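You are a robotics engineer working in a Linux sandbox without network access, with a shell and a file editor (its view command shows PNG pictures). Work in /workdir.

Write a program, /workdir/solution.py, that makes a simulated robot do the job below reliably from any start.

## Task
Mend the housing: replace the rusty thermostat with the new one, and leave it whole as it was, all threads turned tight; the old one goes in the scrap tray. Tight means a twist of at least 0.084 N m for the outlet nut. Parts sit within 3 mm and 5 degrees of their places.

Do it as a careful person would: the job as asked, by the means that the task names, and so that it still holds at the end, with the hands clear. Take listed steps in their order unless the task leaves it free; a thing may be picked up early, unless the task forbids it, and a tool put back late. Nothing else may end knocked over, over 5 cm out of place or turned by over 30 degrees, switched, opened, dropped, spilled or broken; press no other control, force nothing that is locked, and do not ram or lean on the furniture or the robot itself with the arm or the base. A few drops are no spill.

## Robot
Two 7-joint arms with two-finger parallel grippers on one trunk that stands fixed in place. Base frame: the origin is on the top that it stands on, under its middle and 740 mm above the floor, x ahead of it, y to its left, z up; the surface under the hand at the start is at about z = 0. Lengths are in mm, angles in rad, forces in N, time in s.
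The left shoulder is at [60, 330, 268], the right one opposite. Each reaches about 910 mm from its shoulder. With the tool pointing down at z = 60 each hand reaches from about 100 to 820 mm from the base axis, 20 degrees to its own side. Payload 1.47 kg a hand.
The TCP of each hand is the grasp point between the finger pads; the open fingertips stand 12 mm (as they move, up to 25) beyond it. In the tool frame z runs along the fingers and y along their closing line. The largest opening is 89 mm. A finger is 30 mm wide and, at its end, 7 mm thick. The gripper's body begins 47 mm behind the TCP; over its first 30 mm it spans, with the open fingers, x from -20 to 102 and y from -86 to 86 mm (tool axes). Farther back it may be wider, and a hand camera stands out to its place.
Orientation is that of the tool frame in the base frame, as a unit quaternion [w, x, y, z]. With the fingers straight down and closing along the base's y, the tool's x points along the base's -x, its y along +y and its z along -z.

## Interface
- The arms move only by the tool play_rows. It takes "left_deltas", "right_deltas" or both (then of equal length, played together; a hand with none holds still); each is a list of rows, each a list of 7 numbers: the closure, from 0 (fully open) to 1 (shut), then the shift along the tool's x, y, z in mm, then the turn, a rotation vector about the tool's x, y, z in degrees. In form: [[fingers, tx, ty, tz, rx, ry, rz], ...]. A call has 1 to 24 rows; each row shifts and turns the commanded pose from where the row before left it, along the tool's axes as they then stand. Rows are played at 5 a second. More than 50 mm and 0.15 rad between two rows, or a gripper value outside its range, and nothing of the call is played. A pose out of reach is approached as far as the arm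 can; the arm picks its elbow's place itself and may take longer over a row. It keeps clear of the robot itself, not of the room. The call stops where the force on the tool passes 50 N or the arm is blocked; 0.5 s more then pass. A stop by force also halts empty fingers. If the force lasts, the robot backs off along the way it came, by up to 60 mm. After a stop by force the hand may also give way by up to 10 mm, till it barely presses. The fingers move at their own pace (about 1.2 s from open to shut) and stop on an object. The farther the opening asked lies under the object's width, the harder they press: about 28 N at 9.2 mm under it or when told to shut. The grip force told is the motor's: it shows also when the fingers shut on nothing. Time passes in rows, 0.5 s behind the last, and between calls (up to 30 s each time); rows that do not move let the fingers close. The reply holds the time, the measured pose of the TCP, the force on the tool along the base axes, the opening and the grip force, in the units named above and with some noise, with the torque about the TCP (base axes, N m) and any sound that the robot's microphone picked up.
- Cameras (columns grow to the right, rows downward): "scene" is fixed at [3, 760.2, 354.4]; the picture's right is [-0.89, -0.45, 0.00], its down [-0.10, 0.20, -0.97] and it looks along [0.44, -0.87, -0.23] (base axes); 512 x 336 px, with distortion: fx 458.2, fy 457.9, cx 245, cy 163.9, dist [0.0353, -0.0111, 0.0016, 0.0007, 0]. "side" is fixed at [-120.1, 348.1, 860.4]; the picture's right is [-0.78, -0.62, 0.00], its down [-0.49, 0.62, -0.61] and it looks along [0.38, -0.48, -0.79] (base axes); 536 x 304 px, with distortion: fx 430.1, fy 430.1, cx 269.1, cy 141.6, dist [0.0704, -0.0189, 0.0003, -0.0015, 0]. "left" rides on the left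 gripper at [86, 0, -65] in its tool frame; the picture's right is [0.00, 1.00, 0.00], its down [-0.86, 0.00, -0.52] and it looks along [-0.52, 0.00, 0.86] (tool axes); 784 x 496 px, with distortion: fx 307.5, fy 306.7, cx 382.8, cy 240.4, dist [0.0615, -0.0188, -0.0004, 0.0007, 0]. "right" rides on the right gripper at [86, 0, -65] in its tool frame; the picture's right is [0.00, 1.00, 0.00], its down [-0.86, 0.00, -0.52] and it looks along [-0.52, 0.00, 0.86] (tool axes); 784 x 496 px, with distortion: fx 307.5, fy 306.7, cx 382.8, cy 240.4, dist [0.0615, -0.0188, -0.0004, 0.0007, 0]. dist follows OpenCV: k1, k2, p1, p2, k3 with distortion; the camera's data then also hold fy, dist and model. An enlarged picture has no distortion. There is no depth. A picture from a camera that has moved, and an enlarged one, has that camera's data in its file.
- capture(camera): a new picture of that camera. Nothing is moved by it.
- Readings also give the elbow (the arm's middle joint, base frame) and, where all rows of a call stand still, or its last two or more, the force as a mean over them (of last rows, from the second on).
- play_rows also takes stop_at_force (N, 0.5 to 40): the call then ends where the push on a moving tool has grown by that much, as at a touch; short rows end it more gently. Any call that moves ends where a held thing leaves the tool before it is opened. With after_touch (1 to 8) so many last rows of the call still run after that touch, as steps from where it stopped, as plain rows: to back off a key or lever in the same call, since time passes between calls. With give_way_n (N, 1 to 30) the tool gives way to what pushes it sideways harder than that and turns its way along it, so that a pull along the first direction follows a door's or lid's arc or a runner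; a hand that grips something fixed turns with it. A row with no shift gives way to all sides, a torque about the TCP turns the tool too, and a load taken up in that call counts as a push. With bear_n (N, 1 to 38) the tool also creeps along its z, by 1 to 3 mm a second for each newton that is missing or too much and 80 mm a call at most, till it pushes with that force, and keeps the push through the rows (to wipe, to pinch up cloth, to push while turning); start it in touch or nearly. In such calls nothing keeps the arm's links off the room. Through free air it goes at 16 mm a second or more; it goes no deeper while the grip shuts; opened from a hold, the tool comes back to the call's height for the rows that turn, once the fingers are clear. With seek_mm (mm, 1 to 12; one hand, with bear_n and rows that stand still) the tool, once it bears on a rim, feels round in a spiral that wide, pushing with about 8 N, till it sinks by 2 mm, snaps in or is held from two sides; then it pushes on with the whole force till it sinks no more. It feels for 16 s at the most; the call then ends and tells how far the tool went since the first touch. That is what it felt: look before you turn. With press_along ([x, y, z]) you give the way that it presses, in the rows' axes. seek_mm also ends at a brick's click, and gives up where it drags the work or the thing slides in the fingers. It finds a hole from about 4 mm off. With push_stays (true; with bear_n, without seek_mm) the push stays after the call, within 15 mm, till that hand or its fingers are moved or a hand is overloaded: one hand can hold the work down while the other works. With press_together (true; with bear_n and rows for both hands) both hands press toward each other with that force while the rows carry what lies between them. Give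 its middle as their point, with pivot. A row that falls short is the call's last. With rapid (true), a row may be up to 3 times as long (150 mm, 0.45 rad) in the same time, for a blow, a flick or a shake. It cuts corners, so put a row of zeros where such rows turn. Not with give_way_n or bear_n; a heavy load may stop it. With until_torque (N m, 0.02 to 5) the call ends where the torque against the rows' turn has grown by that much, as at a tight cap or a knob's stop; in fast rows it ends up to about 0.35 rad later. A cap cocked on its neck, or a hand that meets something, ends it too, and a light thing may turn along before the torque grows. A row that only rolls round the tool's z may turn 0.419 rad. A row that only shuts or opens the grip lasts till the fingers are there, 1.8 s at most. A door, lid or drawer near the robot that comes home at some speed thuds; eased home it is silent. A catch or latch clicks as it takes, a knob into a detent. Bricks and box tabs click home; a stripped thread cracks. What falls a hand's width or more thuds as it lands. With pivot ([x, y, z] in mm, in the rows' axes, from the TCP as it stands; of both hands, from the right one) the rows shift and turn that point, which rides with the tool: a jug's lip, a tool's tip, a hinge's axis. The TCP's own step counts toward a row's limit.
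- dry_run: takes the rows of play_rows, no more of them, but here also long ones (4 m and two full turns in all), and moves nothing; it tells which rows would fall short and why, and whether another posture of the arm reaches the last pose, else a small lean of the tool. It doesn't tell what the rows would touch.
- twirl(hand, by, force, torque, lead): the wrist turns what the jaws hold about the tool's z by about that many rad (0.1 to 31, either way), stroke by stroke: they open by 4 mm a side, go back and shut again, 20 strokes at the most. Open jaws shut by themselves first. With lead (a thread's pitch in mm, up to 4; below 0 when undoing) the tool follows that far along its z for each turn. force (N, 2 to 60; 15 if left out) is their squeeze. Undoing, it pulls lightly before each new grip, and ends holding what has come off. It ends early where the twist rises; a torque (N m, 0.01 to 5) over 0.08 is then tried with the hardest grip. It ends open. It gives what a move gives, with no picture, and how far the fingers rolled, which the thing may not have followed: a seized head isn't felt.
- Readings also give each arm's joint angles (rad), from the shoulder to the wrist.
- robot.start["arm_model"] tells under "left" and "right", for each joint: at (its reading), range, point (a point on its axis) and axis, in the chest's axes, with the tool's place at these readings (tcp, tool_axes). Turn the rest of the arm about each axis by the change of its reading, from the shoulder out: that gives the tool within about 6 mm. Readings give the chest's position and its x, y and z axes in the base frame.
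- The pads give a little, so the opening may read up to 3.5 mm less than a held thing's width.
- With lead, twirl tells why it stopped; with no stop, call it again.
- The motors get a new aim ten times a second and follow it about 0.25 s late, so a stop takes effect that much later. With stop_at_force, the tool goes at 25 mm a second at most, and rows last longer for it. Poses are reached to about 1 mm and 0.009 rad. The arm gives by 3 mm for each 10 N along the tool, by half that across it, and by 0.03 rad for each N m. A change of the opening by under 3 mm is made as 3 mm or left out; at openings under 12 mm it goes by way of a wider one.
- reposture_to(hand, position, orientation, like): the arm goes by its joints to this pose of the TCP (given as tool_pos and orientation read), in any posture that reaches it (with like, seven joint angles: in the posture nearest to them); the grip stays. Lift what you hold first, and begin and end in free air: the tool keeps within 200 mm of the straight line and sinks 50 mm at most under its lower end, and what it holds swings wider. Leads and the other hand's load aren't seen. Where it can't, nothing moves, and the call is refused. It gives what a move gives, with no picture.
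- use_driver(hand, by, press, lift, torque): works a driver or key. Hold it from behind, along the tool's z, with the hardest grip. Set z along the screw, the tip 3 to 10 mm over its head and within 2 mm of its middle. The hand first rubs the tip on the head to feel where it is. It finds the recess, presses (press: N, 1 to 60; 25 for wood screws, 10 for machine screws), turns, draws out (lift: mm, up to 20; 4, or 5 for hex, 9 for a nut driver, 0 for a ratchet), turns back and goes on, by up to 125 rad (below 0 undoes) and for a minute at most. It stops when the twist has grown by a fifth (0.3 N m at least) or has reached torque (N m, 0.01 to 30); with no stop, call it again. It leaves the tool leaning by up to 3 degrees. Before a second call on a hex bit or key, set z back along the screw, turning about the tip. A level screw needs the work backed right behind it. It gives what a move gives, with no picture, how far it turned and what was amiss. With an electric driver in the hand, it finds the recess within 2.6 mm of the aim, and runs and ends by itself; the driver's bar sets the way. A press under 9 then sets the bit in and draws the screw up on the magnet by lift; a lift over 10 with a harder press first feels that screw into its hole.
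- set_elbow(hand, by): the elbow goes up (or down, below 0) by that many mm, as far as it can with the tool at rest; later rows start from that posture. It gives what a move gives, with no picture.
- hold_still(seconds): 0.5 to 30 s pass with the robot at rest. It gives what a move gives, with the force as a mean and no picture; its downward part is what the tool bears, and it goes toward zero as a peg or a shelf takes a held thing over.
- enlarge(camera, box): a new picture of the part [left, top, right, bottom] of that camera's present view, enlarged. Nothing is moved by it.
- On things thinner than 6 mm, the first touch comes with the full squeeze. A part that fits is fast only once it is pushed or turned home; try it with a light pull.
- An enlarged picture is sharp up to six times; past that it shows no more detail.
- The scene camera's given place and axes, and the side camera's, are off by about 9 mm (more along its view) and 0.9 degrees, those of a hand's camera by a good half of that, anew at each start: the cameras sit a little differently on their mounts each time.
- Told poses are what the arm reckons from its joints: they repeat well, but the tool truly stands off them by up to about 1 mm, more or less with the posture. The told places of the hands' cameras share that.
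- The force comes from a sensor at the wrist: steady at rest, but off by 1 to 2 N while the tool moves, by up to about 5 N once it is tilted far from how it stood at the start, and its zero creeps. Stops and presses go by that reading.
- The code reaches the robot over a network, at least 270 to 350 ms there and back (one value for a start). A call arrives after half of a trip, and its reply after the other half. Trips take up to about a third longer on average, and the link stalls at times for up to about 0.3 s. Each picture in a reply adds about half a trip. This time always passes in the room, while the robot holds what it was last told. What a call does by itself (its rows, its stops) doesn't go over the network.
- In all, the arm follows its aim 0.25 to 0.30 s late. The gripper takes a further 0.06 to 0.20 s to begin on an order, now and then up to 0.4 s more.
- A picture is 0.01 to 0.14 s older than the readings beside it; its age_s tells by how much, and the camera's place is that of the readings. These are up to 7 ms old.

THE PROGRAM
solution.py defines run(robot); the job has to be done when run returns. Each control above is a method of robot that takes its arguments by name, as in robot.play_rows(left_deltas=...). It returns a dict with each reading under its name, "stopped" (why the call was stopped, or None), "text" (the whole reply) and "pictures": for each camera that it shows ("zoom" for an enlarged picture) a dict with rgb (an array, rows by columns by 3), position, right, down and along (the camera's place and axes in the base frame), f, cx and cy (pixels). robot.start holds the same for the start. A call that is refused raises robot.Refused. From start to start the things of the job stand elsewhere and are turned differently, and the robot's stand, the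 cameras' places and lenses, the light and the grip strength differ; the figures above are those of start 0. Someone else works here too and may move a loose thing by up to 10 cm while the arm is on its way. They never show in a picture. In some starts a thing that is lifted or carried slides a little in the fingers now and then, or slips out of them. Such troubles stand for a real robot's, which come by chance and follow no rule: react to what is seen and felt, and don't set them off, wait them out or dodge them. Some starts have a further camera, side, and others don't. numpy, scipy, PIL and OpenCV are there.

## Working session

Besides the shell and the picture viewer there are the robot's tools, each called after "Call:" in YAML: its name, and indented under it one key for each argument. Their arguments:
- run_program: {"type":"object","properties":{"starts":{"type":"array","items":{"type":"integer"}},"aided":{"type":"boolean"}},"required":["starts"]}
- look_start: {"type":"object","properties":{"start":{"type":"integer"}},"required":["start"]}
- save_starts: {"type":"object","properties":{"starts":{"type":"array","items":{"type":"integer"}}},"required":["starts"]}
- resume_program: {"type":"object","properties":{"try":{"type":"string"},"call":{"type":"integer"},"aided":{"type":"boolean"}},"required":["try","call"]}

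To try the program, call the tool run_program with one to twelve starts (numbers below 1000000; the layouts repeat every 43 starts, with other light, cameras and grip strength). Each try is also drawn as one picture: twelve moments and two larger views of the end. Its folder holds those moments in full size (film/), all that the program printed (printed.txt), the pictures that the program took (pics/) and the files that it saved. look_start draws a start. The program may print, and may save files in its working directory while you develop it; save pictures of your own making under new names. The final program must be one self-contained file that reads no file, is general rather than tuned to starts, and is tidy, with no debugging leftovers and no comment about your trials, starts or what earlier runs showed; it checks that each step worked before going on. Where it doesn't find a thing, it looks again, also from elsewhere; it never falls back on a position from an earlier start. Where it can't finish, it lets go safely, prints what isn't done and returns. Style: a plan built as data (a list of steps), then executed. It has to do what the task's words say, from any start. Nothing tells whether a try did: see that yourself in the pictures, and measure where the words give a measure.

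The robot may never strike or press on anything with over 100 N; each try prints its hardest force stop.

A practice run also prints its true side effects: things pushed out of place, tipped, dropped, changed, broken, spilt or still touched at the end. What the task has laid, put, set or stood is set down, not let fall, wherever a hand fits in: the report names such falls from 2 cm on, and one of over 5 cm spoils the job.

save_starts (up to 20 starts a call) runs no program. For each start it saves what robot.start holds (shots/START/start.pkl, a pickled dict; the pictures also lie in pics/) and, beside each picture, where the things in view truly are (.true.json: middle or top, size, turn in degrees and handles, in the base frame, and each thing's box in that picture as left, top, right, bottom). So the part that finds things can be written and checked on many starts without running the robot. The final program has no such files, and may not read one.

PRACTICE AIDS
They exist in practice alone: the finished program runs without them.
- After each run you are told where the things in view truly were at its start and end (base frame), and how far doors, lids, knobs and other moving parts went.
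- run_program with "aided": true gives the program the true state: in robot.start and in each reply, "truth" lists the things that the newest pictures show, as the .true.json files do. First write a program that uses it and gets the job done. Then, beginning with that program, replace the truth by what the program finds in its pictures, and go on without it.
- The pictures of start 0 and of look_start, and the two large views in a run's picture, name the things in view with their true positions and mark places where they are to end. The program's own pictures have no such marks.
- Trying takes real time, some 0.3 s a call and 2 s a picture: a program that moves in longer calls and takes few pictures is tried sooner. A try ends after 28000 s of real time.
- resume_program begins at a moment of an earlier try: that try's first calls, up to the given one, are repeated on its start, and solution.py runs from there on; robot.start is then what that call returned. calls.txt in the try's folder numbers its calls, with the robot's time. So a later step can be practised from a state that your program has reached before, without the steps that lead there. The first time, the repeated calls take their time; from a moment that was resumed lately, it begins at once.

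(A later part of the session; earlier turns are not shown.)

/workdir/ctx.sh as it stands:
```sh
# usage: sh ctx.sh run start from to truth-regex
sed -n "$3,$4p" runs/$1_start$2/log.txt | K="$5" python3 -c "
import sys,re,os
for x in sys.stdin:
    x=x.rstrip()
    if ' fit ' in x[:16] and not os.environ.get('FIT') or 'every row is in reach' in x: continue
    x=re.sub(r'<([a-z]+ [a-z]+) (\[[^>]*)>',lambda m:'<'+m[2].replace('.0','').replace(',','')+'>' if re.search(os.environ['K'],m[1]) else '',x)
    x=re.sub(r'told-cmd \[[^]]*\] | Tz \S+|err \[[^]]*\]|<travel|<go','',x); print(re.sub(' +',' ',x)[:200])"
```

```bash
cd /workdir; sh ctx.sh 043 217 424 548 'water' | cut -c1-210
```

```text
 508.7 #209 r move<line_up<insert<put_on [500.7 37.7 163.4 y90.0 t0.7] F [-0.2, -0.7, 0.4] w 0.0 q3,7 -7 127 stops so far: 1, the hardest at 50 N stopped in row 4 (right hand): the force on the tool p
 509.8 #210 r move<line_up<insert<put_on [500.7 37.7 163.4 y90.0 t0.7] F [-0.1, -0.1, -0.4] w 0.0 q3,7 -7 127 stops so far: 1, the hardest at 50 N
TESTDROP outlet [500.8 29.9 102.5 y-0.0 t0.2]
setback (put the outlet back): the right arm was stopped: test drop
 512.1 #211 r feel<free_hand<recover [500.9 37.6 190.0 y90.0 t0.7] F [0.1, -0.1, -0.7] w 0.0 q3,7 -7 127 stops so far: 1, the hardest at 50 N
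setback (put the outlet back): the outlet has slipped out of the fingers
 513.6 #212 r grip<free_hand<recover [500.9 37.6 190.0 y90.0 t0.7] F [-0.1, 0.1, -0.8] w 12.0 q3,7 -7 127 stops so far: 1, the hardest at 50 N
 515.0 #213 r move<look_from<locate [500.7 30.5 205.0 y90.0 t0.0] F [0.0, -0.3, -0.7] w 12.0 q3,7 -7 127 stops so far: 1, the hardest at 50 N
 #214 look <[526 144 26] -3 141> 
 517.6 #215 r move<look_from<search [500.9 29.8 205.0 y90.5 t0.0] F [-0.2, -0.3, -0.5] w 60.5 q3,7 -7 127 stops so far: 1, the hardest at 50 N
 #216 look <[526 144 26] -3 141> 
 527.5 #217 r move<close_views<search [544.2 116.7 211.5 y120.0 t0.0] F [-0.1, -0.4, -0.5] w 60.5 q3,7 -1 102 stops so far: 1, the hardest at 50 N
 #218 look <[526 144 26] -3 141> 
 530.5 #219 r feel<close_views<search<stand_up<grasp [508.2 104.4 211.6 y120.0 t0.0] F [0.0, 0.1, -0.3] w 60.5 q3,7 -1 103 stops so far: 1, the hardest at 50 N
 #220 look <[526 144 26] -3 141> 
 558.4 #223 r move<turn_over<stand_up [457.9 145.7 160.0 y-75.8 t128.5] F [-0.4, -0.7, 0.2] w 33.3 q3,7 4 20 stops so far: 1, the hardest at 50 N
 561.2 #224 r feel<turn_over<stand_up [457.9 145.6 113.3 y-75.8 t128.5] F [-0.7, -1.1, 0.1] w 33.3 q3,7 3 27 stops so far: 1, the hardest at 50 N
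 #225 look <[526 144 26] -3 141> 
 563.0 #226 r feel<close_on<turn_over<stand_up<grasp [463.3 146.8 107.9 y-75.6 t128.5] F [-0.3, -1.1, -0.2] w 33.3 q3,7 3 28 stops so far: 1, the hardest at 50 N
 566.2 #227 r feel<close_on<turn_over<stand_up<grasp [488.4 151.9 82.8 y-75.9 t129.2] F [-0.3, -1.3, 0.1] w 33.3 q3,7 2 28 stops so far: 1, the hardest at 50 N stopped in row 10 (right hand): the forc
 567.7 #228 r grip<close_on<turn_over<stand_up<grasp [488.4 151.9 82.8 y-75.9 t129.2] F [0.2, -1.8, 0.8] w 19.9 q3,7 2 28 stops so far: 1, the hardest at 50 N
 570.0 #229 r feel<lift<turn_over<stand_up [488.4 151.9 107.9 y-75.9 t129.2] F [-0.4, -1.0, -1.8] w 19.9 q3,7 2 24 stops so far: 1, the hardest at 50 N
 577.8 #231 r move<set_down<turn_over [459.7 -118.6 160.0 y60.1 t119.3] F [-0.9, -0.4, -1.6] w 19.9 q3,7 6 -132 stops so far: 1, the hardest at 50 N
 580.3 #232 r feel<set_down<turn_over [459.6 -118.6 119.6 y60.1 t119.3] F [-1.0, -0.2, -1.6] w 19.9 q3,7 6 -126 stops so far: 1, the hardest at 50 N
 #233 look <[524 -148 116] -30 29> 
SLIDE outlet [1. 0.63 2.77] [ 0.45 -0.56 -1.09]
 582.2 #234 r move<set_down<turn_over<stand_up<grasp [458.4 -118.6 113.3 y59.1 t118.9] F [-0.9, -0.6, -1.6] w 19.9 q3,7 6 -123 stops so far: 1, the hardest at 50 N
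 584.5 #235 r feel<set_down<turn_over<stand_up<grasp [458.5 -118.6 85.4 y59.1 t118.9] F [-1.0, -0.4, -1.7] w 19.9 q3,7 6 -119 stops so far: 1, the hardest at 50 N
 587.6 #236 r feel<set_down<turn_over<stand_up<grasp [458.4 -118.6 70.3 y59.1 t118.9] F [-1.0, -0.4, -2.0] w 19.9 q3,7 3 -116 stops so far: 1, the hardest at 50 N stopped in row 11 (right hand): the f
 588.9 #237 r grip<back_off<let_go<set_down<turn_over [458.4 -118.6 70.3 y59.1 t118.9] F [-1.2, -0.1, -0.1] w 33.9 q3,7 3 -116 stops so far: 1, the hardest at 50 N
 590.3 #238 r move<back_off<let_go<set_down<turn_over [424.6 -98.4 92.1 y59.1 t118.9] F [-0.9, -0.3, 0.3] w 33.6 q3,7 7 -119 stops so far: 1, the hardest at 50 N
 601.7 #240 r move<look_from<search [500.0 -150.0 205.0 y72.3 t0.1] F [-0.1, -0.2, -0.5] w 59.6 q3,7 -1 130 stops so far: 1, the hardest at 50 N
 #241 look <[528 -123 38] -30 57> 
 615.1 #242 r move<close_views<search [540.4 -81.0 211.6 y-160.0 t0.0] F [0.2, -0.2, -0.6] w 59.6 q3,7 4 8 stops so far: 1, the hardest at 50 N
 #243 look <[528 -123 38] -30 57> 
 619.4 #244 r feel<close_views<search<stand_up<grasp [564.4 -146.8 211.6 y-160.0 t0.0] F [-0.2, 0.0, -0.6] w 59.6 q3,7 1 1 stops so far: 1, the hardest at 50 N
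 #245 look <[528 -123 38] -30 57> 
 dry 11 right hand would fall short: row 7 (row 7: the arm is stretched; short by 69.0 mm and 0.0 rad; another posture of the arm reaches the last pose)
 dry 11 right hand would fall short: row 7, 8 (row 7: the arm is stretched; short by 71.0 mm and 0.0 rad; another posture of the arm reaches the last pose)
 dry 10 right hand would fall short: row 7 (row 7: the arm is stretched; short by 68.0 mm and 0.0 rad; another posture of the arm reaches the last pose)
 dry 11 right hand would fall short: row 7 (row 7: the arm is stretched; short by 83.0 mm and 0.0 rad; another posture of the arm reaches the last pose)
 dry 11 right hand would fall short: row 7, 8 (row 7: the arm is stretched; short by 76.0 mm and 0.0 rad; another posture of the arm reaches the last pose)
 dry 10 right hand would fall short: row 7 (row 7: the arm is stretched; short by 74.0 mm and 0.0 rad; another posture of the arm reaches the last pose)
 641.0 #256 r move<turn_over<stand_up [560.6 -110.5 136.0 y-120.7 t149.8] F [-0.1, 0.6, -2.1] w 45.6 q3,7 9 -41 stops so far: 1, the hardest at 50 N
 644.0 #257 r feel<turn_over<stand_up [560.6 -110.6 86.1 y-120.7 t149.8] F [0.9, 0.7, -0.6] w 45.6 q3,7 9 -41 stops so far: 1, the hardest at 50 N
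 #258 look <[528 -123 38] -30 57> 
 645.8 #259 r feel<close_on<turn_over<stand_up<grasp [558.1 -109.8 80.0 y-120.7 t29.6] F [0.3, 0.4, -1.3] w 45.6 q3,7 9 -41 stops so far: 1, the hardest at 50 N
 648.7 #260 r feel<close_on<turn_over<stand_up<grasp [544.9 -101.9 46.3 y-120.7 t29.6] F [0.2, 0.6, -1.3] w 45.6 q3,7 9 -40 stops so far: 1, the hardest at 50 N
 650.5 #261 r grip<close_on<turn_over<stand_up<grasp [544.9 -101.9 46.3 y-120.7 t29.6] F [-0.1, 1.0, -0.6] w 33.6 q3,7 9 -40 stops so far: 1, the hardest at 50 N
 652.8 #262 r feel<lift<turn_over<stand_up [544.9 -101.9 71.3 y-120.7 t29.6] F [0.2, 0.6, -2.4] w 33.6 q3,7 10 -40 stops so far: 1, the hardest at 50 N
 656.9 #263 r move<set_down<turn_over [675.6 -172.5 157.1 y-115.2 t144.0] F [0.3, -0.9, -2.6] w 33.6 q3,7 20 -86 stops so far: 1, the hardest at 50 N
 659.8 #264 r feel<set_down<turn_over [675.6 -172.5 107.0 y-115.2 t144.0] F [0.1, -1.0, -2.6] w 33.6 q3,7 19 -91 stops so far: 1, the hardest at 50 N
 #265 look <[686 -151 63] -25 61> 
setback (put the outlet back): the right arm fell short of its goal
 665.9 #267 r feel<free_hand<recover [675.0 -170.8 173.7 y-115.1 t144.1] F [0.5, -0.9, -2.4] w 33.6 q3,7 18 -86 stops so far: 1, the hardest at 50 N
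 669.6 #269 r move<set_down<put_away [504.4 -125.6 157.0 y-100.1 t144.0] F [0.3, -1.0, -2.9] w 33.6 q3,7 25 -106 stops so far: 1, the hardest at 50 N
 672.6 #270 r feel<set_down<put_away [504.7 -125.9 113.0 y-100.2 t144.0] F [1.0, -0.9, -2.6] w 32.8 q3,7 25 -112 stops so far: 1, the hardest at 50 N stopped in row 5 (right hand): the force on the to
setback (put the outlet back): the right hand met something on its way down
 676.7 #271 r feel<free_hand<recover [504.8 -125.9 172.9 y-100.2 t144.0] F [0.5, -1.3, -2.8] w 32.8 q3,7 24 -104 stops so far: 1, the hardest at 50 N
 682.1 #273 r move<set_down<put_away [519.0 -166.0 157.0 y139.9 t144.0] F [-0.7, -0.5, -2.1] w 32.8 q3,7 49 111 stops so far: 1, the hardest at 50 N
 684.9 #274 r feel<set_down<put_away [518.9 -166.0 107.0 y139.9 t144.0] F [-0.9, 0.0, 6.9] w 32.8 q3,7 49 122 stops so far: 1, the hardest at 50 N
 #275 look <[540 -180 63] -132 59> 
setback (put the outlet back): the right arm fell short of its goal
 693.8 #279 r move<set_down<put_away [508.3 -173.4 157.1 y109.6 t144.1] F [-0.5, 0.2, -2.3] w 32.8 q3,7 50 133 stops so far: 1, the hardest at 50 N
 697.0 #280 r feel<set_down<put_away [508.3 -173.4 113.8 y109.6 t144.1] F [-0.8, 0.3, 0.2] w 31.9 q3,7 47 138 stops so far: 1, the hardest at 50 N stopped in row 6 (right hand): the force on the tool 
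setback (put the outlet back): the right hand met something on its way down
 701.1 #281 r feel<free_hand<recover [508.3 -173.4 173.8 y109.6 t144.1] F [-0.6, 0.2, -2.4] w 31.9 q3,7 49 131 stops so far: 1, the hardest at 50 N
 709.0 #284 r move<set_down<put_away [485.9 -129.5 157.0 y-55.5 t144.0] F [0.7, -0.6, -3.6] w 31.9 q3,7 87 -83 stops so far: 1, the hardest at 50 N
 712.3 #285 r feel<set_down<put_away [485.9 -129.6 113.6 y-55.5 t144.0] F [0.8, -0.1, -1.1] w 31.9 q3,7 82 -84 stops so far: 1, the hardest at 50 N stopped in row 6 (right hand): the force on the tool
setback (put the outlet back): the right hand met something on its way down
 716.4 #286 r feel<free_hand<recover [485.9 -129.6 173.7 y-55.5 t144.0] F [0.7, -0.4, -3.9] w 31.9 q3,7 89 -82 stops so far: 1, the hardest at 50 N
 719.5 #288 r move<set_down<put_away [504.5 -125.6 157.0 y-100.4 t144.1] F [0.3, -1.3, -3.0] w 31.9 q3,7 87 -44 stops so far: 1, the hardest at 50 N
 722.7 #289 r feel<set_down<put_away [504.5 -125.6 114.5 y-100.4 t144.1] F [0.4, -0.5, -2.9] w 31.9 q3,7 78 -45 stops so far: 1, the hardest at 50 N stopped in row 5 (right hand): the force on the too
setback (put the outlet back): the right hand met something on its way down
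=== STEP 15 take the hand away after call 289 t 722.7 cpu 88
 726.9 #290 r feel<free_hand<withdraw [504.5 -125.6 174.5 y-100.4 t144.1] F [0.4, -1.2, -3.2] w 31.9 q3,7 90 -44 stops so far: 1, the hardest at 50 N
 728.4 #292 r move<set_down<put_away [504.6 -125.6 157.0 y-100.4 t144.1] F [0.4, -0.5, -3.0] w 31.9 q3,7 87 -45 stops so far: 1, the hardest at 50 N
```

View /workdir/runs/043_start217/film.png

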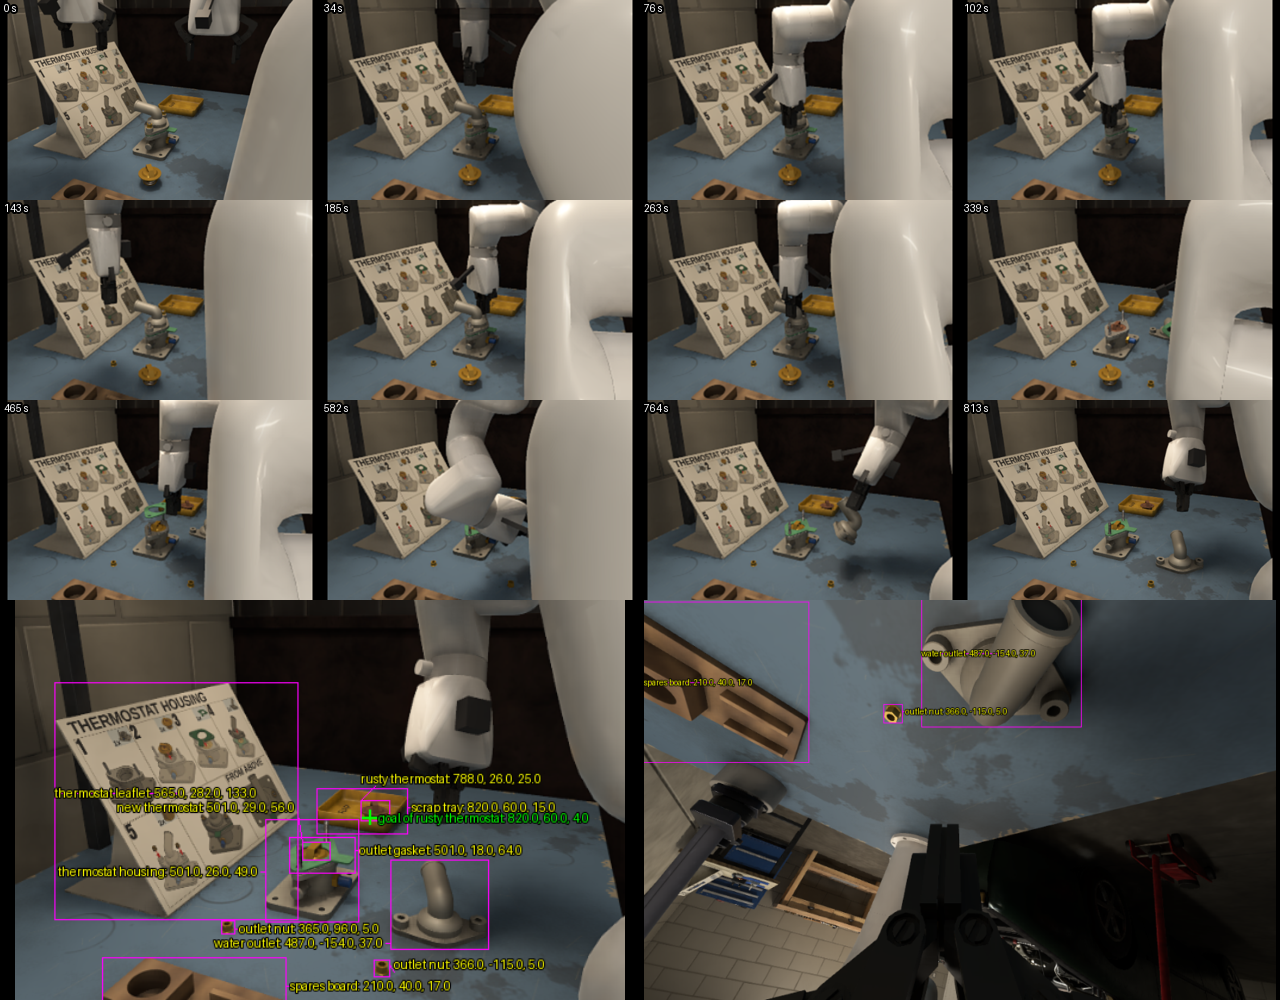

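```bash
cd /workdir && ls && wc -l src/*.py && cat mk.sh
```

```text
D.json
D2.json
__pycache__
cases.pkl
ctx.sh
dims.py
dv.py
e.py
e1.py
e10.py
e11.py
e12.py
e2.py
e3.py
e4.py
e5.py
e6.py
e7.py
e8.py
e9.py
ed.py
eng.py
exp1.py
exph.py
lc.sh
lg.sh
lib0.py
lib1.py
lm.sh
mk.sh
mont.py
pics
runs
sb.py
shots
solution.py
src
src_033
src_040
src_041
src_042
src_043
src_e4
start0
summ.py
sup.py
t.py
t1.py
t10.py
t11.py
t12.py
t13.py
t14.py
t15.py
t2.py
t20.py
t21.py
t22.py
t23.py
t24.py
t25.py
t26.py
t27.py
t28.py
t29.py
t3.py
t30.py
t31.py
t32.py
t33.py
t34.py
t35.py
t36.py
t37.py
t38.py
t39.py
t4.py
t40.py
t41.py
t42.py
t43.py
t44.py
t45.py
t46.py
t47.py
t48.py
t5.py
t50.py
t51.py
t52.py
t6.py
t7.py
t8.py
t9.py
tm.py
tools.py
tr.py
x1.py
x2.py
x3.py
x4.py
   101 src/00_head.py
   206 src/10_solids.py
   294 src/20_view.py
   222 src/25_parts.py
   253 src/30_arm.py
   890 src/40_job.py
   120 src/90_debug.py
  2086 total
# usage: sh mk.sh [final | 'python lines']
cat src/00_head.py src/10_solids.py src/20_view.py src/25_parts.py src/30_arm.py src/40_job.py > eng.py
if [ "$1" = final ]; then cp eng.py solution.py; else cat eng.py src/90_debug.py > solution.py; printf '%s\n' "$1" >> solution.py; fi
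python3 -c "import solution"
```

```bash
cd /workdir && sed -n 1,520p src/40_job.py
```

```text
# ---------------------------------------------------------------- the job

CLEAR = 0.62            # the least share of its edges that a part must show beyond doubt
SEEN = 0.55             # when it is looked for
CONFIRMED = 0.45        # where it is expected
SUSPECTED = 0.3         # and to be worth a closer look
PITCH = 1.25            # of the studs' thread
STROKE = 240.0
TIGHT = 0.084
ON_TABLE = (2, 2, 0.5, 0.2, 0.2, 2)
IN_HAND = (0.6, 0.6, 2.5, 2, 2, 2)
ASIDES = ((0, 0), (0, 0), (0.8, 0), (-0.8, 0), (0, 0.8), (0, -0.8))


def levelled(pose, z=0.0):
    return upright(*pose[:2, 3], z, yaw_of(pose))


def stands(pose):
    return tilt_of(pose) < 7 and pose[2, 3] < 4


def alike(pose, other, period):
    """The pose turned by whole periods until it stands most nearly like the other."""
    turned = yaw_of(other) - yaw_of(pose)
    return pose @ upright(0, 0, 0, turned - wrap(turned, period))


def equivalents(part, pose, hold):
    """The tool poses that have a held part at a pose, or at one that looks the same."""
    return [pose @ upright(0, 0, 0, turn) @ inverse(hold) for turn in np.arange(0, 360, part.period)]


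@dataclasses.dataclass
class Move:
    """One way to pick a part up and let it go otherwise."""
    cost: float
    grasp: Grasp
    rest: np.ndarray                # how it lies afterwards
    release: np.ndarray             # and how when it is let go


def strain(part, pose, grasp, sink):
    """How awkward a grasp is on a part that lies on the table; the fingers may go that far below the part."""
    tool = pose @ grasp.tool
    if lean_of(tool) > 70:
        return math.inf
    spare = lowest(tool, grasp.opening) - part.model.bottom(pose)
    return math.inf if spare < -sink else 0.01 * lean_of(tool) ** 2 + 60 * abs(tool[2, 1]) - 4 * min(spare, 2)


def moves(part, pose):
    """The moves that leave a part no farther from upright."""
    for grasp, firmness in grasps(part):
        pick = strain(part, pose, grasp, 3) - 2 * firmness
        for rest, sway in itertools.product(rests(part), {0, part.sway / 2, part.sway}):
            if pick < math.inf and tilt_of(rest) < tilt_of(pose) + 15 and (stands(rest) or sway < part.sway):
                easing = pose_of(turn=sway * unit(swing((rest @ grasp.tool)[:3, 2], DOWN)))
                release = grounded(part, easing @ rest)
                detour = 0 if stands(rest) else 150 + tilt_of(rest)
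                cost = pick + strain(part, release, grasp, 8) + 1.5 * sway + detour
                if cost < math.inf:
                    yield Move(cost, grasp, rest, release)


def next_grasp(part, rest):
    return min(moves(part, rest), key=lambda move: move.cost).grasp


def mismatch(part, pose, other):
    """How far a part's holes, or else its middle, lie apart at two poses, along each axis."""
    marks = [(-STUD, 0, 0), (STUD, 0, 0)] if part.period == 360 else [(0, 0, 0)]
    return np.abs(apply(pose, marks) - apply(other, marks)).max(axis=0)


class Job:
    """What is known of the work, and the steps that change it."""

    def __init__(self, robot):
        self.arms = [Arm(robot, side) for side in ("left", "right")]
        self.arm, self.idle = None, None
        self.table = TableMap()
        self.poses = {}                 # where each thing was last seen
        self.scores = {}                # how well it showed while the table was surveyed
        self.seated = {RUSTY, GASKET, OUTLET, *NUTS}
        self.upset = {NEW}              # parts that may lie otherwise than upright
        self.balks = []                 # tool poses that the hand could not get to
        self.held, self.hold = None, None       # the part in the hand and its pose in tool axes
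        self.grasped = None             # the grasp that it was taken with

    # ---- seeing

    def pose(self, part):
        if part is self.held:
            return self.arm.pose @ self.hold
        return self.poses[HOUSING] @ part.seat if part in self.seated else self.poses[part]

    def loose(self):
        """The parts that are known to stand on the table."""
        return [part for part in self.poses if part not in (HOUSING, TRAY, self.held, *self.seated)]

    def assembly(self):
        """The housing with all that sits on it."""
        return HOUSING.model + total(part.model.at(part.seat) for part in self.seated)

    def screen(self, view, *parts):
        """Whatever may stand in front of these parts."""
        tall = [HOUSING, *self.seated] + [OUTLET] * (OUTLET in self.loose() and OUTLET not in self.upset)
        models = [p.model.blind().at(shifted(self.pose(p), dz=-0.8)) for p in tall if p not in parts]
        if self.held not in (None, *parts):
            models.append(self.held.model.blind().at(view.tool @ self.hold))
        return total(models)

    def follow(self, part, view, guess=None, spread=ON_TABLE):
        """Measure a part that is about where it is expected. Returns its pose, or None."""
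        guess = levelled(self.poses[part]) if guess is None else guess
        leads = [OUTLET] if part is HOUSING and OUTLET in self.seated else []
        model = part.model + total(lead.model.at(lead.seat) for lead in leads)
        pose, support = fit(model, guess, [view], spread, self.screen(view, part, *leads), (10, 5, 3, 2, 2))
        if leads:
            pose, _ = fit(part.model, pose, [view], np.divide(spread, 4), self.screen(view, part), (2, 2))
        return pose if support >= CONFIRMED else None

    def follow_housing(self, view):
        pose = self.follow(HOUSING, view)
        if pose is None:
            raise Setback("the housing is not where it was")
        self.poses[HOUSING] = pose

    def look_alikes(self, part):
        """Poses of the things that a part could be mistaken for, and how far to keep from each."""
        if part in NUTS:
            return [(self.pose(nut), 10) for nut in NUTS if nut is not part and nut is not self.held]
        return [(self.poses[TRAY], 90)] if part in (NEW, RUSTY) and TRAY in self.poses else []

    def spot(self, part, view, around, radius, slack=1.0, least=SEEN):
        """Look for a thing that stands on the table. Returns how well it showed, or 0."""
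        model = self.assembly() if part is HOUSING else part.model + part.alone
        screen = self.screen(view, part) if HOUSING in self.poses and part is not HOUSING else Model()
        pose, score = recognise(view, part, model, around, radius, screen, slack, taken=self.look_alikes(part))
        if score < least:
            return 0
        if part is HOUSING and not self.seated & {OUTLET, GASKET}:
            pose = alike(pose, self.poses[HOUSING], 180)
        self.poses[part] = levelled(pose)
        return score

    def traces(self, part, view):
        hues = {"brass", "rust"} if part.colour in ("brass", "rust") else {part.colour}
        twins = [other.model.blind().at(pose) for other, pose in self.others(part)
                 if other.colour in hues and other not in self.seated & {RUSTY, NEW}]
        return Traces(view, part.colour, total(twins) + SENSOR.at(self.poses[HOUSING]))

    def sighting(self, part, views, around, radius, tried=(), guess=None):
        """The pose, tipped or raised as it may be, in which pictures show a loose part best, and how well."""
        table, seat = self.table, apply(self.poses[HOUSING] @ shifted(part.seat, dz=part.entry / 2), part.model.middle)
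        room = (self.head_room() > 0) & (table.distance(seat) < 450) & (table.cells[..., 0] > 60)
        traces, screen = [self.traces(part, view) for view in views], self.screen(views[0], part)
        places = lumps(traces, part.size, around, radius, functools.partial(table.at, room))
        places = [place for place in places if all(length((place - other)[:2]) > part.size for other in tried)][:3]
        if length((seat - around)[:2]) < radius:
            places.append(seat)
        found = [(None, 0.0) if guess is None else settle(part, views, [guess], screen)]
        for place in places:
            found.append(settle(part, views, tumbled(part.model, traces, place, part.size), screen))
            if found[-1][1] > 0.7:
                break
        return max(found, key=lambda result: result[1])

    def lookouts(self, part):
        """Tool poses to look for a thing from, with the middle and radius of the search."""
        arm, housing = self.arm, self.poses[HOUSING][:3, 3]
        if part in self.poses:
            place = self.poses[part][:3, 3]
            yield self.above(place, TRAVEL_HEIGHT), place, 130
            yield self.above(place, 300, arm.easy_yaw(place)), place, 220
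        middle = (housing + arm.shoulder) / 2
        for place in (housing, middle + 0.3 * (housing - middle)):
            for roll in (-110, 0, 110):
                yield self.above(place, 340, arm.easy_yaw(place) + roll), place, 450

    def look_from(self, lookout):
        """A picture from a pose, or from as near it as the arm gets."""
        with contextlib.suppress(Balk):
            self.go(lookout)
        return self.arm.look()

    def locate(self, part):
        """Go over a thing and find it, from elsewhere if need be."""
        for lookout, around, radius in self.lookouts(part):
            view = self.look_from(lookout)
            if part is not HOUSING and self.spot(part, view, around, radius):
                return view
            pose = self.follow(part, view) if part in self.poses and radius < 300 else None
            if pose is not None:
                self.poses[part] = pose
                return view
            if part is HOUSING and self.spot(part, view, around, radius):
                return view
        raise Setback(f"the {part.name} is nowhere to be seen")

    def search(self, part):
        """Find a loose part however it lies: first from above, then from two places close by."""
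        tried, self.arm.opening = [], 60
        for lookout, around, radius in self.lookouts(part):
            view = self.look_from(lookout)
            self.table.add(view)
            pose, score = self.sighting(part, [view], around, radius, tried)
            if score < (CLEAR if part.colour == HOUSING.colour else SUSPECTED):
                continue
            if score < 0.75 or not stands(pose) or part in NUTS:
                tried.append(apply(pose, part.model.middle))
                views = self.close_views(part, tried[-1])
                if views:
                    pose, score = self.sighting(part, views, tried[-1], 30 + part.size / 2, guess=pose)
                elif score < 0.7:
                    continue
            if score >= SEEN:
                self.poses[part] = pose
                return
        raise Setback(f"the {part.name} is nowhere to be seen")

    def close_views(self, part, place):
        """Two pictures of a place from side by side, as low as the hand safely gets; none if it can't."""
        arm, obstacles, views = self.arm, self.obstacles(), []
        pairs = [[self.above(apply(upright(*place, yaw), (x, y, 0)), height, yaw) for y in (-35, 35)]
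                 for x in (30, -25) for yaw in range(0, 360, 20)
                 for height in (place[2] + 2 * part.size + 55, 175 + part.size / 2)]
        pairs = [pair for pair in pairs if all(self.gaps(tool, obstacles).min() > 0 for tool in pair)]
        for tool in max(pairs, default=[],
                        key=lambda pair: min(self.ease(tool, obstacles) - 0.4 * tool[2, 3] for tool in pair)):
            if not views:
                self.go(tool)
            elif arm.feel(tool, 12, step=10):
                raise Balk(tool, "the hand met something while it looked")
            views.append(arm.look())
        return views

    def follow_hold(self, view):
        """Measure how the held part sits in the hand; it may have slid down. Returns whether it was seen."""
        self.check_hold()
        part, known, screen = self.held, view.tool @ self.hold, self.screen(view, self.held)
        fits = [fit(part.model, shifted(known, dz=-slide), [view], IN_HAND, screen, (6, 4, 3, 2, 2))
                for slide in (0, 6, 12)]
        pose, support = max(fits, key=lambda result: result[1] - 0.007 * abs(result[0][2, 3] - known[2, 3]))
        if support >= (CONFIRMED if pose[2, 3] < known[2, 3] + 3 else 0.7) and mismatch(part, pose, known).max() > 0.5:
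            self.hold = inverse(view.tool) @ pose
        return support >= CONFIRMED

    def check_hold(self):
        if self.held and self.arm.width < self.grasped.width - 5:
            part, self.poses[self.held] = self.held, levelled(self.pose(self.held))
            self.held = None
            self.upset.add(part)
            raise Setback(f"the {part.name} has slipped out of the fingers")

    # ---- moving about

    def above(self, place, height, yaw=None):
        """A tool pose over a place, or as near it as the arm reaches."""
        arm = self.arm
        if yaw is None:
            roll = wrap(yaw_of(arm.pose) - arm.easy_yaw(place))
            yaw = arm.easy_yaw(place) + np.clip(roll, -130, 130)
        aside = np.subtract(place[:2], self.idle.shoulder[:2])
        way = self.idle.shoulder[:2] + unit(aside) * max(length(aside), 200) - arm.shoulder[:2]
        limit = math.sqrt(680 ** 2 - (height + 225 - arm.shoulder[2]) ** 2)
        return pointing_down((*arm.shoulder[:2] + unit(way) * np.clip(length(way), 170, limit), height), yaw)

    def off_robot(self):
        """The cells of the table that are clear of the robot's own feet."""
        feet = [arm.shoulder for arm in self.arms] + [np.array([20.0, 0.0])]
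        return np.min([self.table.distance(foot) for foot in feet], axis=0) > 100

    def head_room(self):
        """For each cell of the table, how far it is from anything that may be tall."""
        table = self.table
        free = table.bare | table.low | (table.distance(self.poses[HOUSING][:3, 3]) < 100)
        room = table.room(free & self.off_robot())
        _, islands = cv2.connectedComponents((room > 10).astype(np.uint8))
        mainland = islands == table.at(islands, self.poses[HOUSING][:2, 3])
        return room * cv2.dilate(mainland.astype(np.uint8), np.ones((5, 5), np.uint8))

    def obstacles(self):
        """For each kind of thing in the hand's way, how far each cell is from it, and its height."""
        table, outlet_on = self.table, OUTLET in self.seated
        found = [(self.head_room(), 300), (table.room(table.bare), 32), (np.zeros(table.SHAPE), 0),
                 (table.distance(self.poses[HOUSING][:3, 3]) - 60, 138 if outlet_on else STUD_TOP)]
        if OUTLET in self.loose():
            found.append((table.distance(self.poses[OUTLET][:3, 3]) - 60, 75))
        return [(np.maximum(distance, 0), height) for distance, height in found]

    def go(self, goal):
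        """Travel to a pose: with a load slowly and just over the housing, and high up past anything tall."""
        arm, height = self.arm, TRAVEL_HEIGHT
        if self.held:
            drop = max(tool[2, 3] - self.held.model.bottom(tool @ self.hold) for tool in (arm.pose, goal))
            height = drop + (148 if OUTLET in self.seated else 122)
        way = np.linspace(arm.pose[:2, 3], goal[:2, 3], 20)
        room = self.table.at(self.head_room(), way)
        if length(way[-1] - way[0]) > 60 and room.min() < (min(15, room[0], room[-1]) if self.held else 25):
            far = np.linalg.norm(way - arm.shoulder[:2], axis=1).max()
            height = np.clip(math.sqrt(max(695 ** 2 - far ** 2, 0)) + arm.shoulder[2] - 225, TRAVEL_HEIGHT, 345)
        try:
            arm.travel(goal, height, 20 if self.held else 45)
        finally:
            self.check_hold()

    def gaps(self, tool, obstacles):
        """How far the parts of the hand and the wrist keep from things."""
        arm, shape = self.arm, hand(30)
        balls = np.r_[np.c_[apply(tool, shape[:, :3]), shape[:, 3]], [[*arm.shoulder + arm.wrist(tool)[0], 65]]]
        return np.min([np.hypot(self.table.at(distance, balls[:, :2]), np.maximum(balls[:, 2] - height, 0))
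                       for distance, height in obstacles], axis=0) - balls[:, 3]

    def ease(self, tool, obstacles):
        """How comfortable a tool pose is for the arm, and how clear the hand keeps of things."""
        arm, gaps, roll = self.arm, self.gaps(tool, obstacles), abs(self.arm.roll(tool))
        balked = sum(50 * (tool[:3, :3] * balk[:3, :3]).sum(axis=0).clip(0).prod()
                     for balk in self.balks if apart(tool, balk) < 70)
        return (np.minimum(gaps, 30).sum() + 3 * np.minimum(gaps, 0).sum() - balked
                - 0.1 * roll - 5 * max(0, roll - EASY_ROLL) - 500 * max(0, 0.5 - arm.flexed(tool))
                - 500 * (not arm.reaches(shifted(tool, dz=45))))

    def clearance(self, tool, opening, *others):
        """How far the hand keeps off things, given with their poses, on its way to a grasp."""
        points = np.concatenate([apply(pose, thing.model.edges[::2, :3]) for thing, pose in others])
        points = points[np.argsort(np.linalg.norm(points - tool[:3, 3], axis=1))[:5000]]
        balls, gaps = hand(opening), []
        for distance in (0, 15, 30, 45, 70):
            local = apply(inverse(backed(tool, distance)), points)
            gaps.append(gripper(opening).gap(local))
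            gaps.append((np.linalg.norm(local[:, None] - balls[:, :3], axis=2) - balls[:, 3]).min())
        return min(gaps)

    def others(self, part):
        """All the known things but one, with their poses."""
        return [(other, self.pose(other)) for other in {*self.seated, *self.poses} - {part}]

    def easiest(self, part, pose, hold):
        """Of the equivalent tool poses, the easiest."""
        obstacles, others = self.obstacles(), self.others(part)
        return max(equivalents(part, pose, hold), key=lambda tool: self.ease(tool, obstacles)
                   + 30 * min(0, self.clearance(tool, part.grasp.opening, *others) - 3))

    def nearest(self, part, pose, hold):
        """Of the same poses, the one that needs the least turn of the hand."""
        return alike(pose, self.arm.pose @ hold, part.period) @ inverse(hold)

    def clear_view(self, part, pose, hold):
        """Of the same poses, the one whose camera stands farthest from the outlet's pipe."""
        pipe = self.poses[HOUSING] @ upright(0, 90, 0)
        tools = [tool for tool in equivalents(part, pose, hold) if abs(self.arm.roll(tool)) < EASY_ROLL]
        return max(tools, key=lambda tool: apart(tool @ CAMERA, pipe))

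    def free_spot(self, part):
        """A place on the bare table where a part can be set down and fetched again; big parts choose first."""
        table = self.table
        away, reach = table.distance(self.poses[HOUSING][:3, 3]), table.distance(self.arm.shoulder)
        room = np.min([distance for distance, height in self.obstacles() if height > 50], axis=0)
        free = table.bare & self.off_robot() & (away > 88)
        for other in self.loose():
            free &= table.distance(self.poses[other][:3, 3]) > other.radius
        for claimant in [big for big in (OUTLET, GASKET) if big in self.seated or big is part] + [part]:
            spare = table.room(free) - claimant.radius
            score = (2 * np.minimum(spare, 25) + 4 * np.minimum(spare, 0) + np.minimum(room, 90) - 0.15 * away
                     - 500 * ((reach < 220) | (reach > 620) | (table.distance(self.idle.shoulder) < 215)))
            spot = table.cells[np.unravel_index(np.argmax(score), score.shape)]
            free &= table.distance(spot) > claimant.radius
            if claimant is part:
                return spot

    def places(self, spot, rest, *tools):
        """The poses of a part in a rest at a spot; first those that suit these tool poses in its axes."""
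        obstacles, now = self.obstacles(), yaw_of(self.arm.pose)

        def merit(place):
            turn = wrap(yaw_of(place @ tools[0]) - now)
            return sum(self.ease(place @ tool, obstacles) for tool in tools) - 0.1 * abs(turn)

        start = now - yaw_of(rest @ tools[0])
        places = [upright(*spot, 0, start + turn) @ rest for turn in range(-180, 180, 15)]
        return sorted(places, key=merit, reverse=True)

    def put_away(self):
        """Set the held part down on the bare table, tipped as it is."""
        part, pose = self.held, self.pose(self.held)
        rest = np.eye(4) if tilt_of(pose) < 10 else grounded(part, shifted(pose, *-pose[:3, 3]))
        places = self.places(self.free_spot(part), rest, inverse(self.hold))
        self.set_down(next((place for place in places if self.arm.can(place @ inverse(self.hold))), places[0]))

    # ---- handling

    def grasp(self, part, grasp=None, choose=None):
        """Find a part and shut the fingers on it."""
        arm, seated, grasp = self.arm, part in self.seated, grasp or part.grasp
        if not seated:
            self.stand_up(part)
        hold, arm.opening = inverse(grasp.tool), grasp.opening
        view = self.locate(HOUSING if seated else part)
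        pose = self.measure(part, view) if seated else self.poses[part]
        tool = (choose or self.easiest)(part, pose, hold)
        if not seated and (self.clearance(tool, grasp.opening, *self.others(part)) < 0 or not arm.reaches(tool)):
            raise Balk(tool, f"the hand has no room at the {part.name}")
        self.go(backed(tool, grasp.hover))
        view = arm.look()
        if seated:
            self.follow_housing(view)
        self.close_on(part, grasp, self.nearest(part, self.measure(part, view, pose), hold))

    def close_on(self, part, grasp, tool):
        """Feel down to a grasp and shut the fingers; for a flat part they go down on the table."""
        arm, sunk = self.arm, max(0, -lowest(tool, grasp.width))
        met = arm.feel(backed(tool, grasp.hover - 8), 8, step=10) or arm.feel(tool, 5)
        if met and arm.pose[2, 3] > tool[2, 3] + sunk + 2.5:
            raise Balk(tool, f"the fingers met something on the way to the {part.name}")
        self.hold = inverse(arm.pose) @ tool @ inverse(grasp.tool)
        if sunk > 2:
            arm.move(shifted(arm.pose, dz=-1))
        arm.grip(0)
        if not (-3.5 if grasp is part.grasp else -7) < arm.width - grasp.width < 3.5:
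            raise Setback(f"the fingers have not got the {part.name}")
        self.grasped = dataclasses.replace(grasp, width=min(grasp.width, arm.width))

    def stand_up(self, part):
        """See to it that a loose part stands upright on the table, where the hand can get at it."""
        for _ in range(6):
            if part not in self.upset:
                return
            self.search(part)
            if stands(self.poses[part]) and all(apart(self.poses[part], balk) > 70 for balk in self.balks):
                self.poses[part] = levelled(self.poses[part])
                self.upset.discard(part)
            else:
                self.turn_over(part)
        raise Setback(f"the {part.name} won't stand")

    def turn_over(self, part):
        """Pinch a part where it can be had, and set it down in the open, upright or nearer to that."""
        arm, move = self.arm, None if self.under_outlet(part) else self.best_move(part)
        if move is None:
            self.make_room(part)
            return
        grasp, place = move
        arm.opening = grasp.opening
        self.go(backed(self.poses[part] @ grasp.tool, grasp.hover))
        view = arm.look()
        pose, support = fit(part.model, self.poses[part], [view], (1, 1, 0.5, 1, 1, 2), self.screen(view, part),
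                            (5, 3, 2, 2))
        if support < SUSPECTED:
            raise Setback(f"the {part.name} is not where it was")
        self.close_on(part, grasp, pose @ grasp.tool)
        self.lift(part, 25)
        self.set_down(place)

    def best_move(self, part):
        """A grasp and a pose to let go in that bring a part as far toward upright as the arm can, or None."""
        pose, obstacles, spot, others = self.poses[part], self.obstacles(), self.free_spot(part), self.others(part)
        ease = functools.cache(lambda grasp: self.ease(pose @ grasp.tool, obstacles))
        gap = functools.cache(lambda grasp: self.clearance(pose @ grasp.tool, grasp.opening, (part, pose), *others))
        can = functools.cache(lambda grasp: self.arm.can(backed(pose @ grasp.tool, grasp.hover), pose @ grasp.tool))
        ranked = sorted(moves(part, pose), key=lambda move: move.cost - ease(move.grasp))
        for least, move in itertools.product((0, -3), ranked):
            grasp = move.grasp
            if gap(grasp) < least or not can(grasp):
                continue
            tools = [grasp.tool] + ([] if stands(move.rest) else [next_grasp(part, move.rest).tool])
            for place in self.places(spot, move.release, *tools)[:3]:
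                tool = place @ grasp.tool
                if (self.clearance(tool, grasp.opening, (part, place), *others) >= least
                        and self.arm.can(pose @ grasp.tool, tool, backed(tool, grasp.hover))):
                    return grasp, place
        return None

    def under_outlet(self, part):
        """Whether the loose outlet stands over a part."""
        if part is OUTLET or OUTLET not in self.loose():
            return False
        points, sky = apply(self.poses[part], part.model.edges[:, :3]), self.poses[part][:3, 3] - 1000 * DOWN
        return OUTLET.model.at(self.poses[OUTLET]).hides(points, sky).any()

    def make_room(self, part):
        """Move the biggest loose thing next to a part out of the way."""
        near = [other for other in self.loose() if other not in self.upset and other is not RUSTY
                and apart(self.poses[other], self.poses[part]) < other.radius + 80]
        if not near:
            raise Setback(f"the hand can't get at the {part.name}")
        other = max(near, key=lambda thing: thing.radius)
        self.grasp(other)
        self.lift(other, 45)
        self.put_away()

    def measure(self, part, view, guess=None, least=CONFIRMED):
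        """The pose of a part that stands on the table or sits on the housing; a nut may be anywhere on its stud."""
        place, on_stud = self.pose(part), part in NUTS and part in self.seated
        if part not in self.seated:
            place = levelled(place, self.poses[HOUSING][2, 3])
        start = upright(*place[:3, 3], yaw_of(place if guess is None else guess))
        guesses = [start @ upright(0, 0, z, turn) for z in ((0, 4, 8) if on_stud else [0])
                   for turn in ((0, 20, 40) if part in NUTS else [0])]
        spread = (2, 2, 0.5, 0.2, 0.2, 5)
        if part in self.seated:
            spread = (0.3, 0.3, 2, 0.2, 0.2, 8) if on_stud else (1, 1, 1, 0.2, 0.2, 5)
        screen = self.screen(view, part)
        pose, support = max((fit(part.model, guess, [view], spread, screen, (8, 5, 3, 2, 2)) for guess in guesses),
                            key=lambda result: result[1])
        if support < least:
            raise Setback(f"the {part.name} is not where it was")
        if on_stud:
            return upright(*place[:2, 3], max(place[2, 3], pose[2, 3]), yaw_of(pose))
        return levelled(pose, place[2, 3])

    def lift(self, part, height):
        """Draw the gripped part straight up, gently."""
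        self.held, self.balks = part, []
        self.seated.discard(part)
        stuck = self.arm.feel(shifted(self.arm.pose, dz=height), 12)
        self.check_hold()
        if stuck:
            raise Setback(f"the {part.name} sticks")
```

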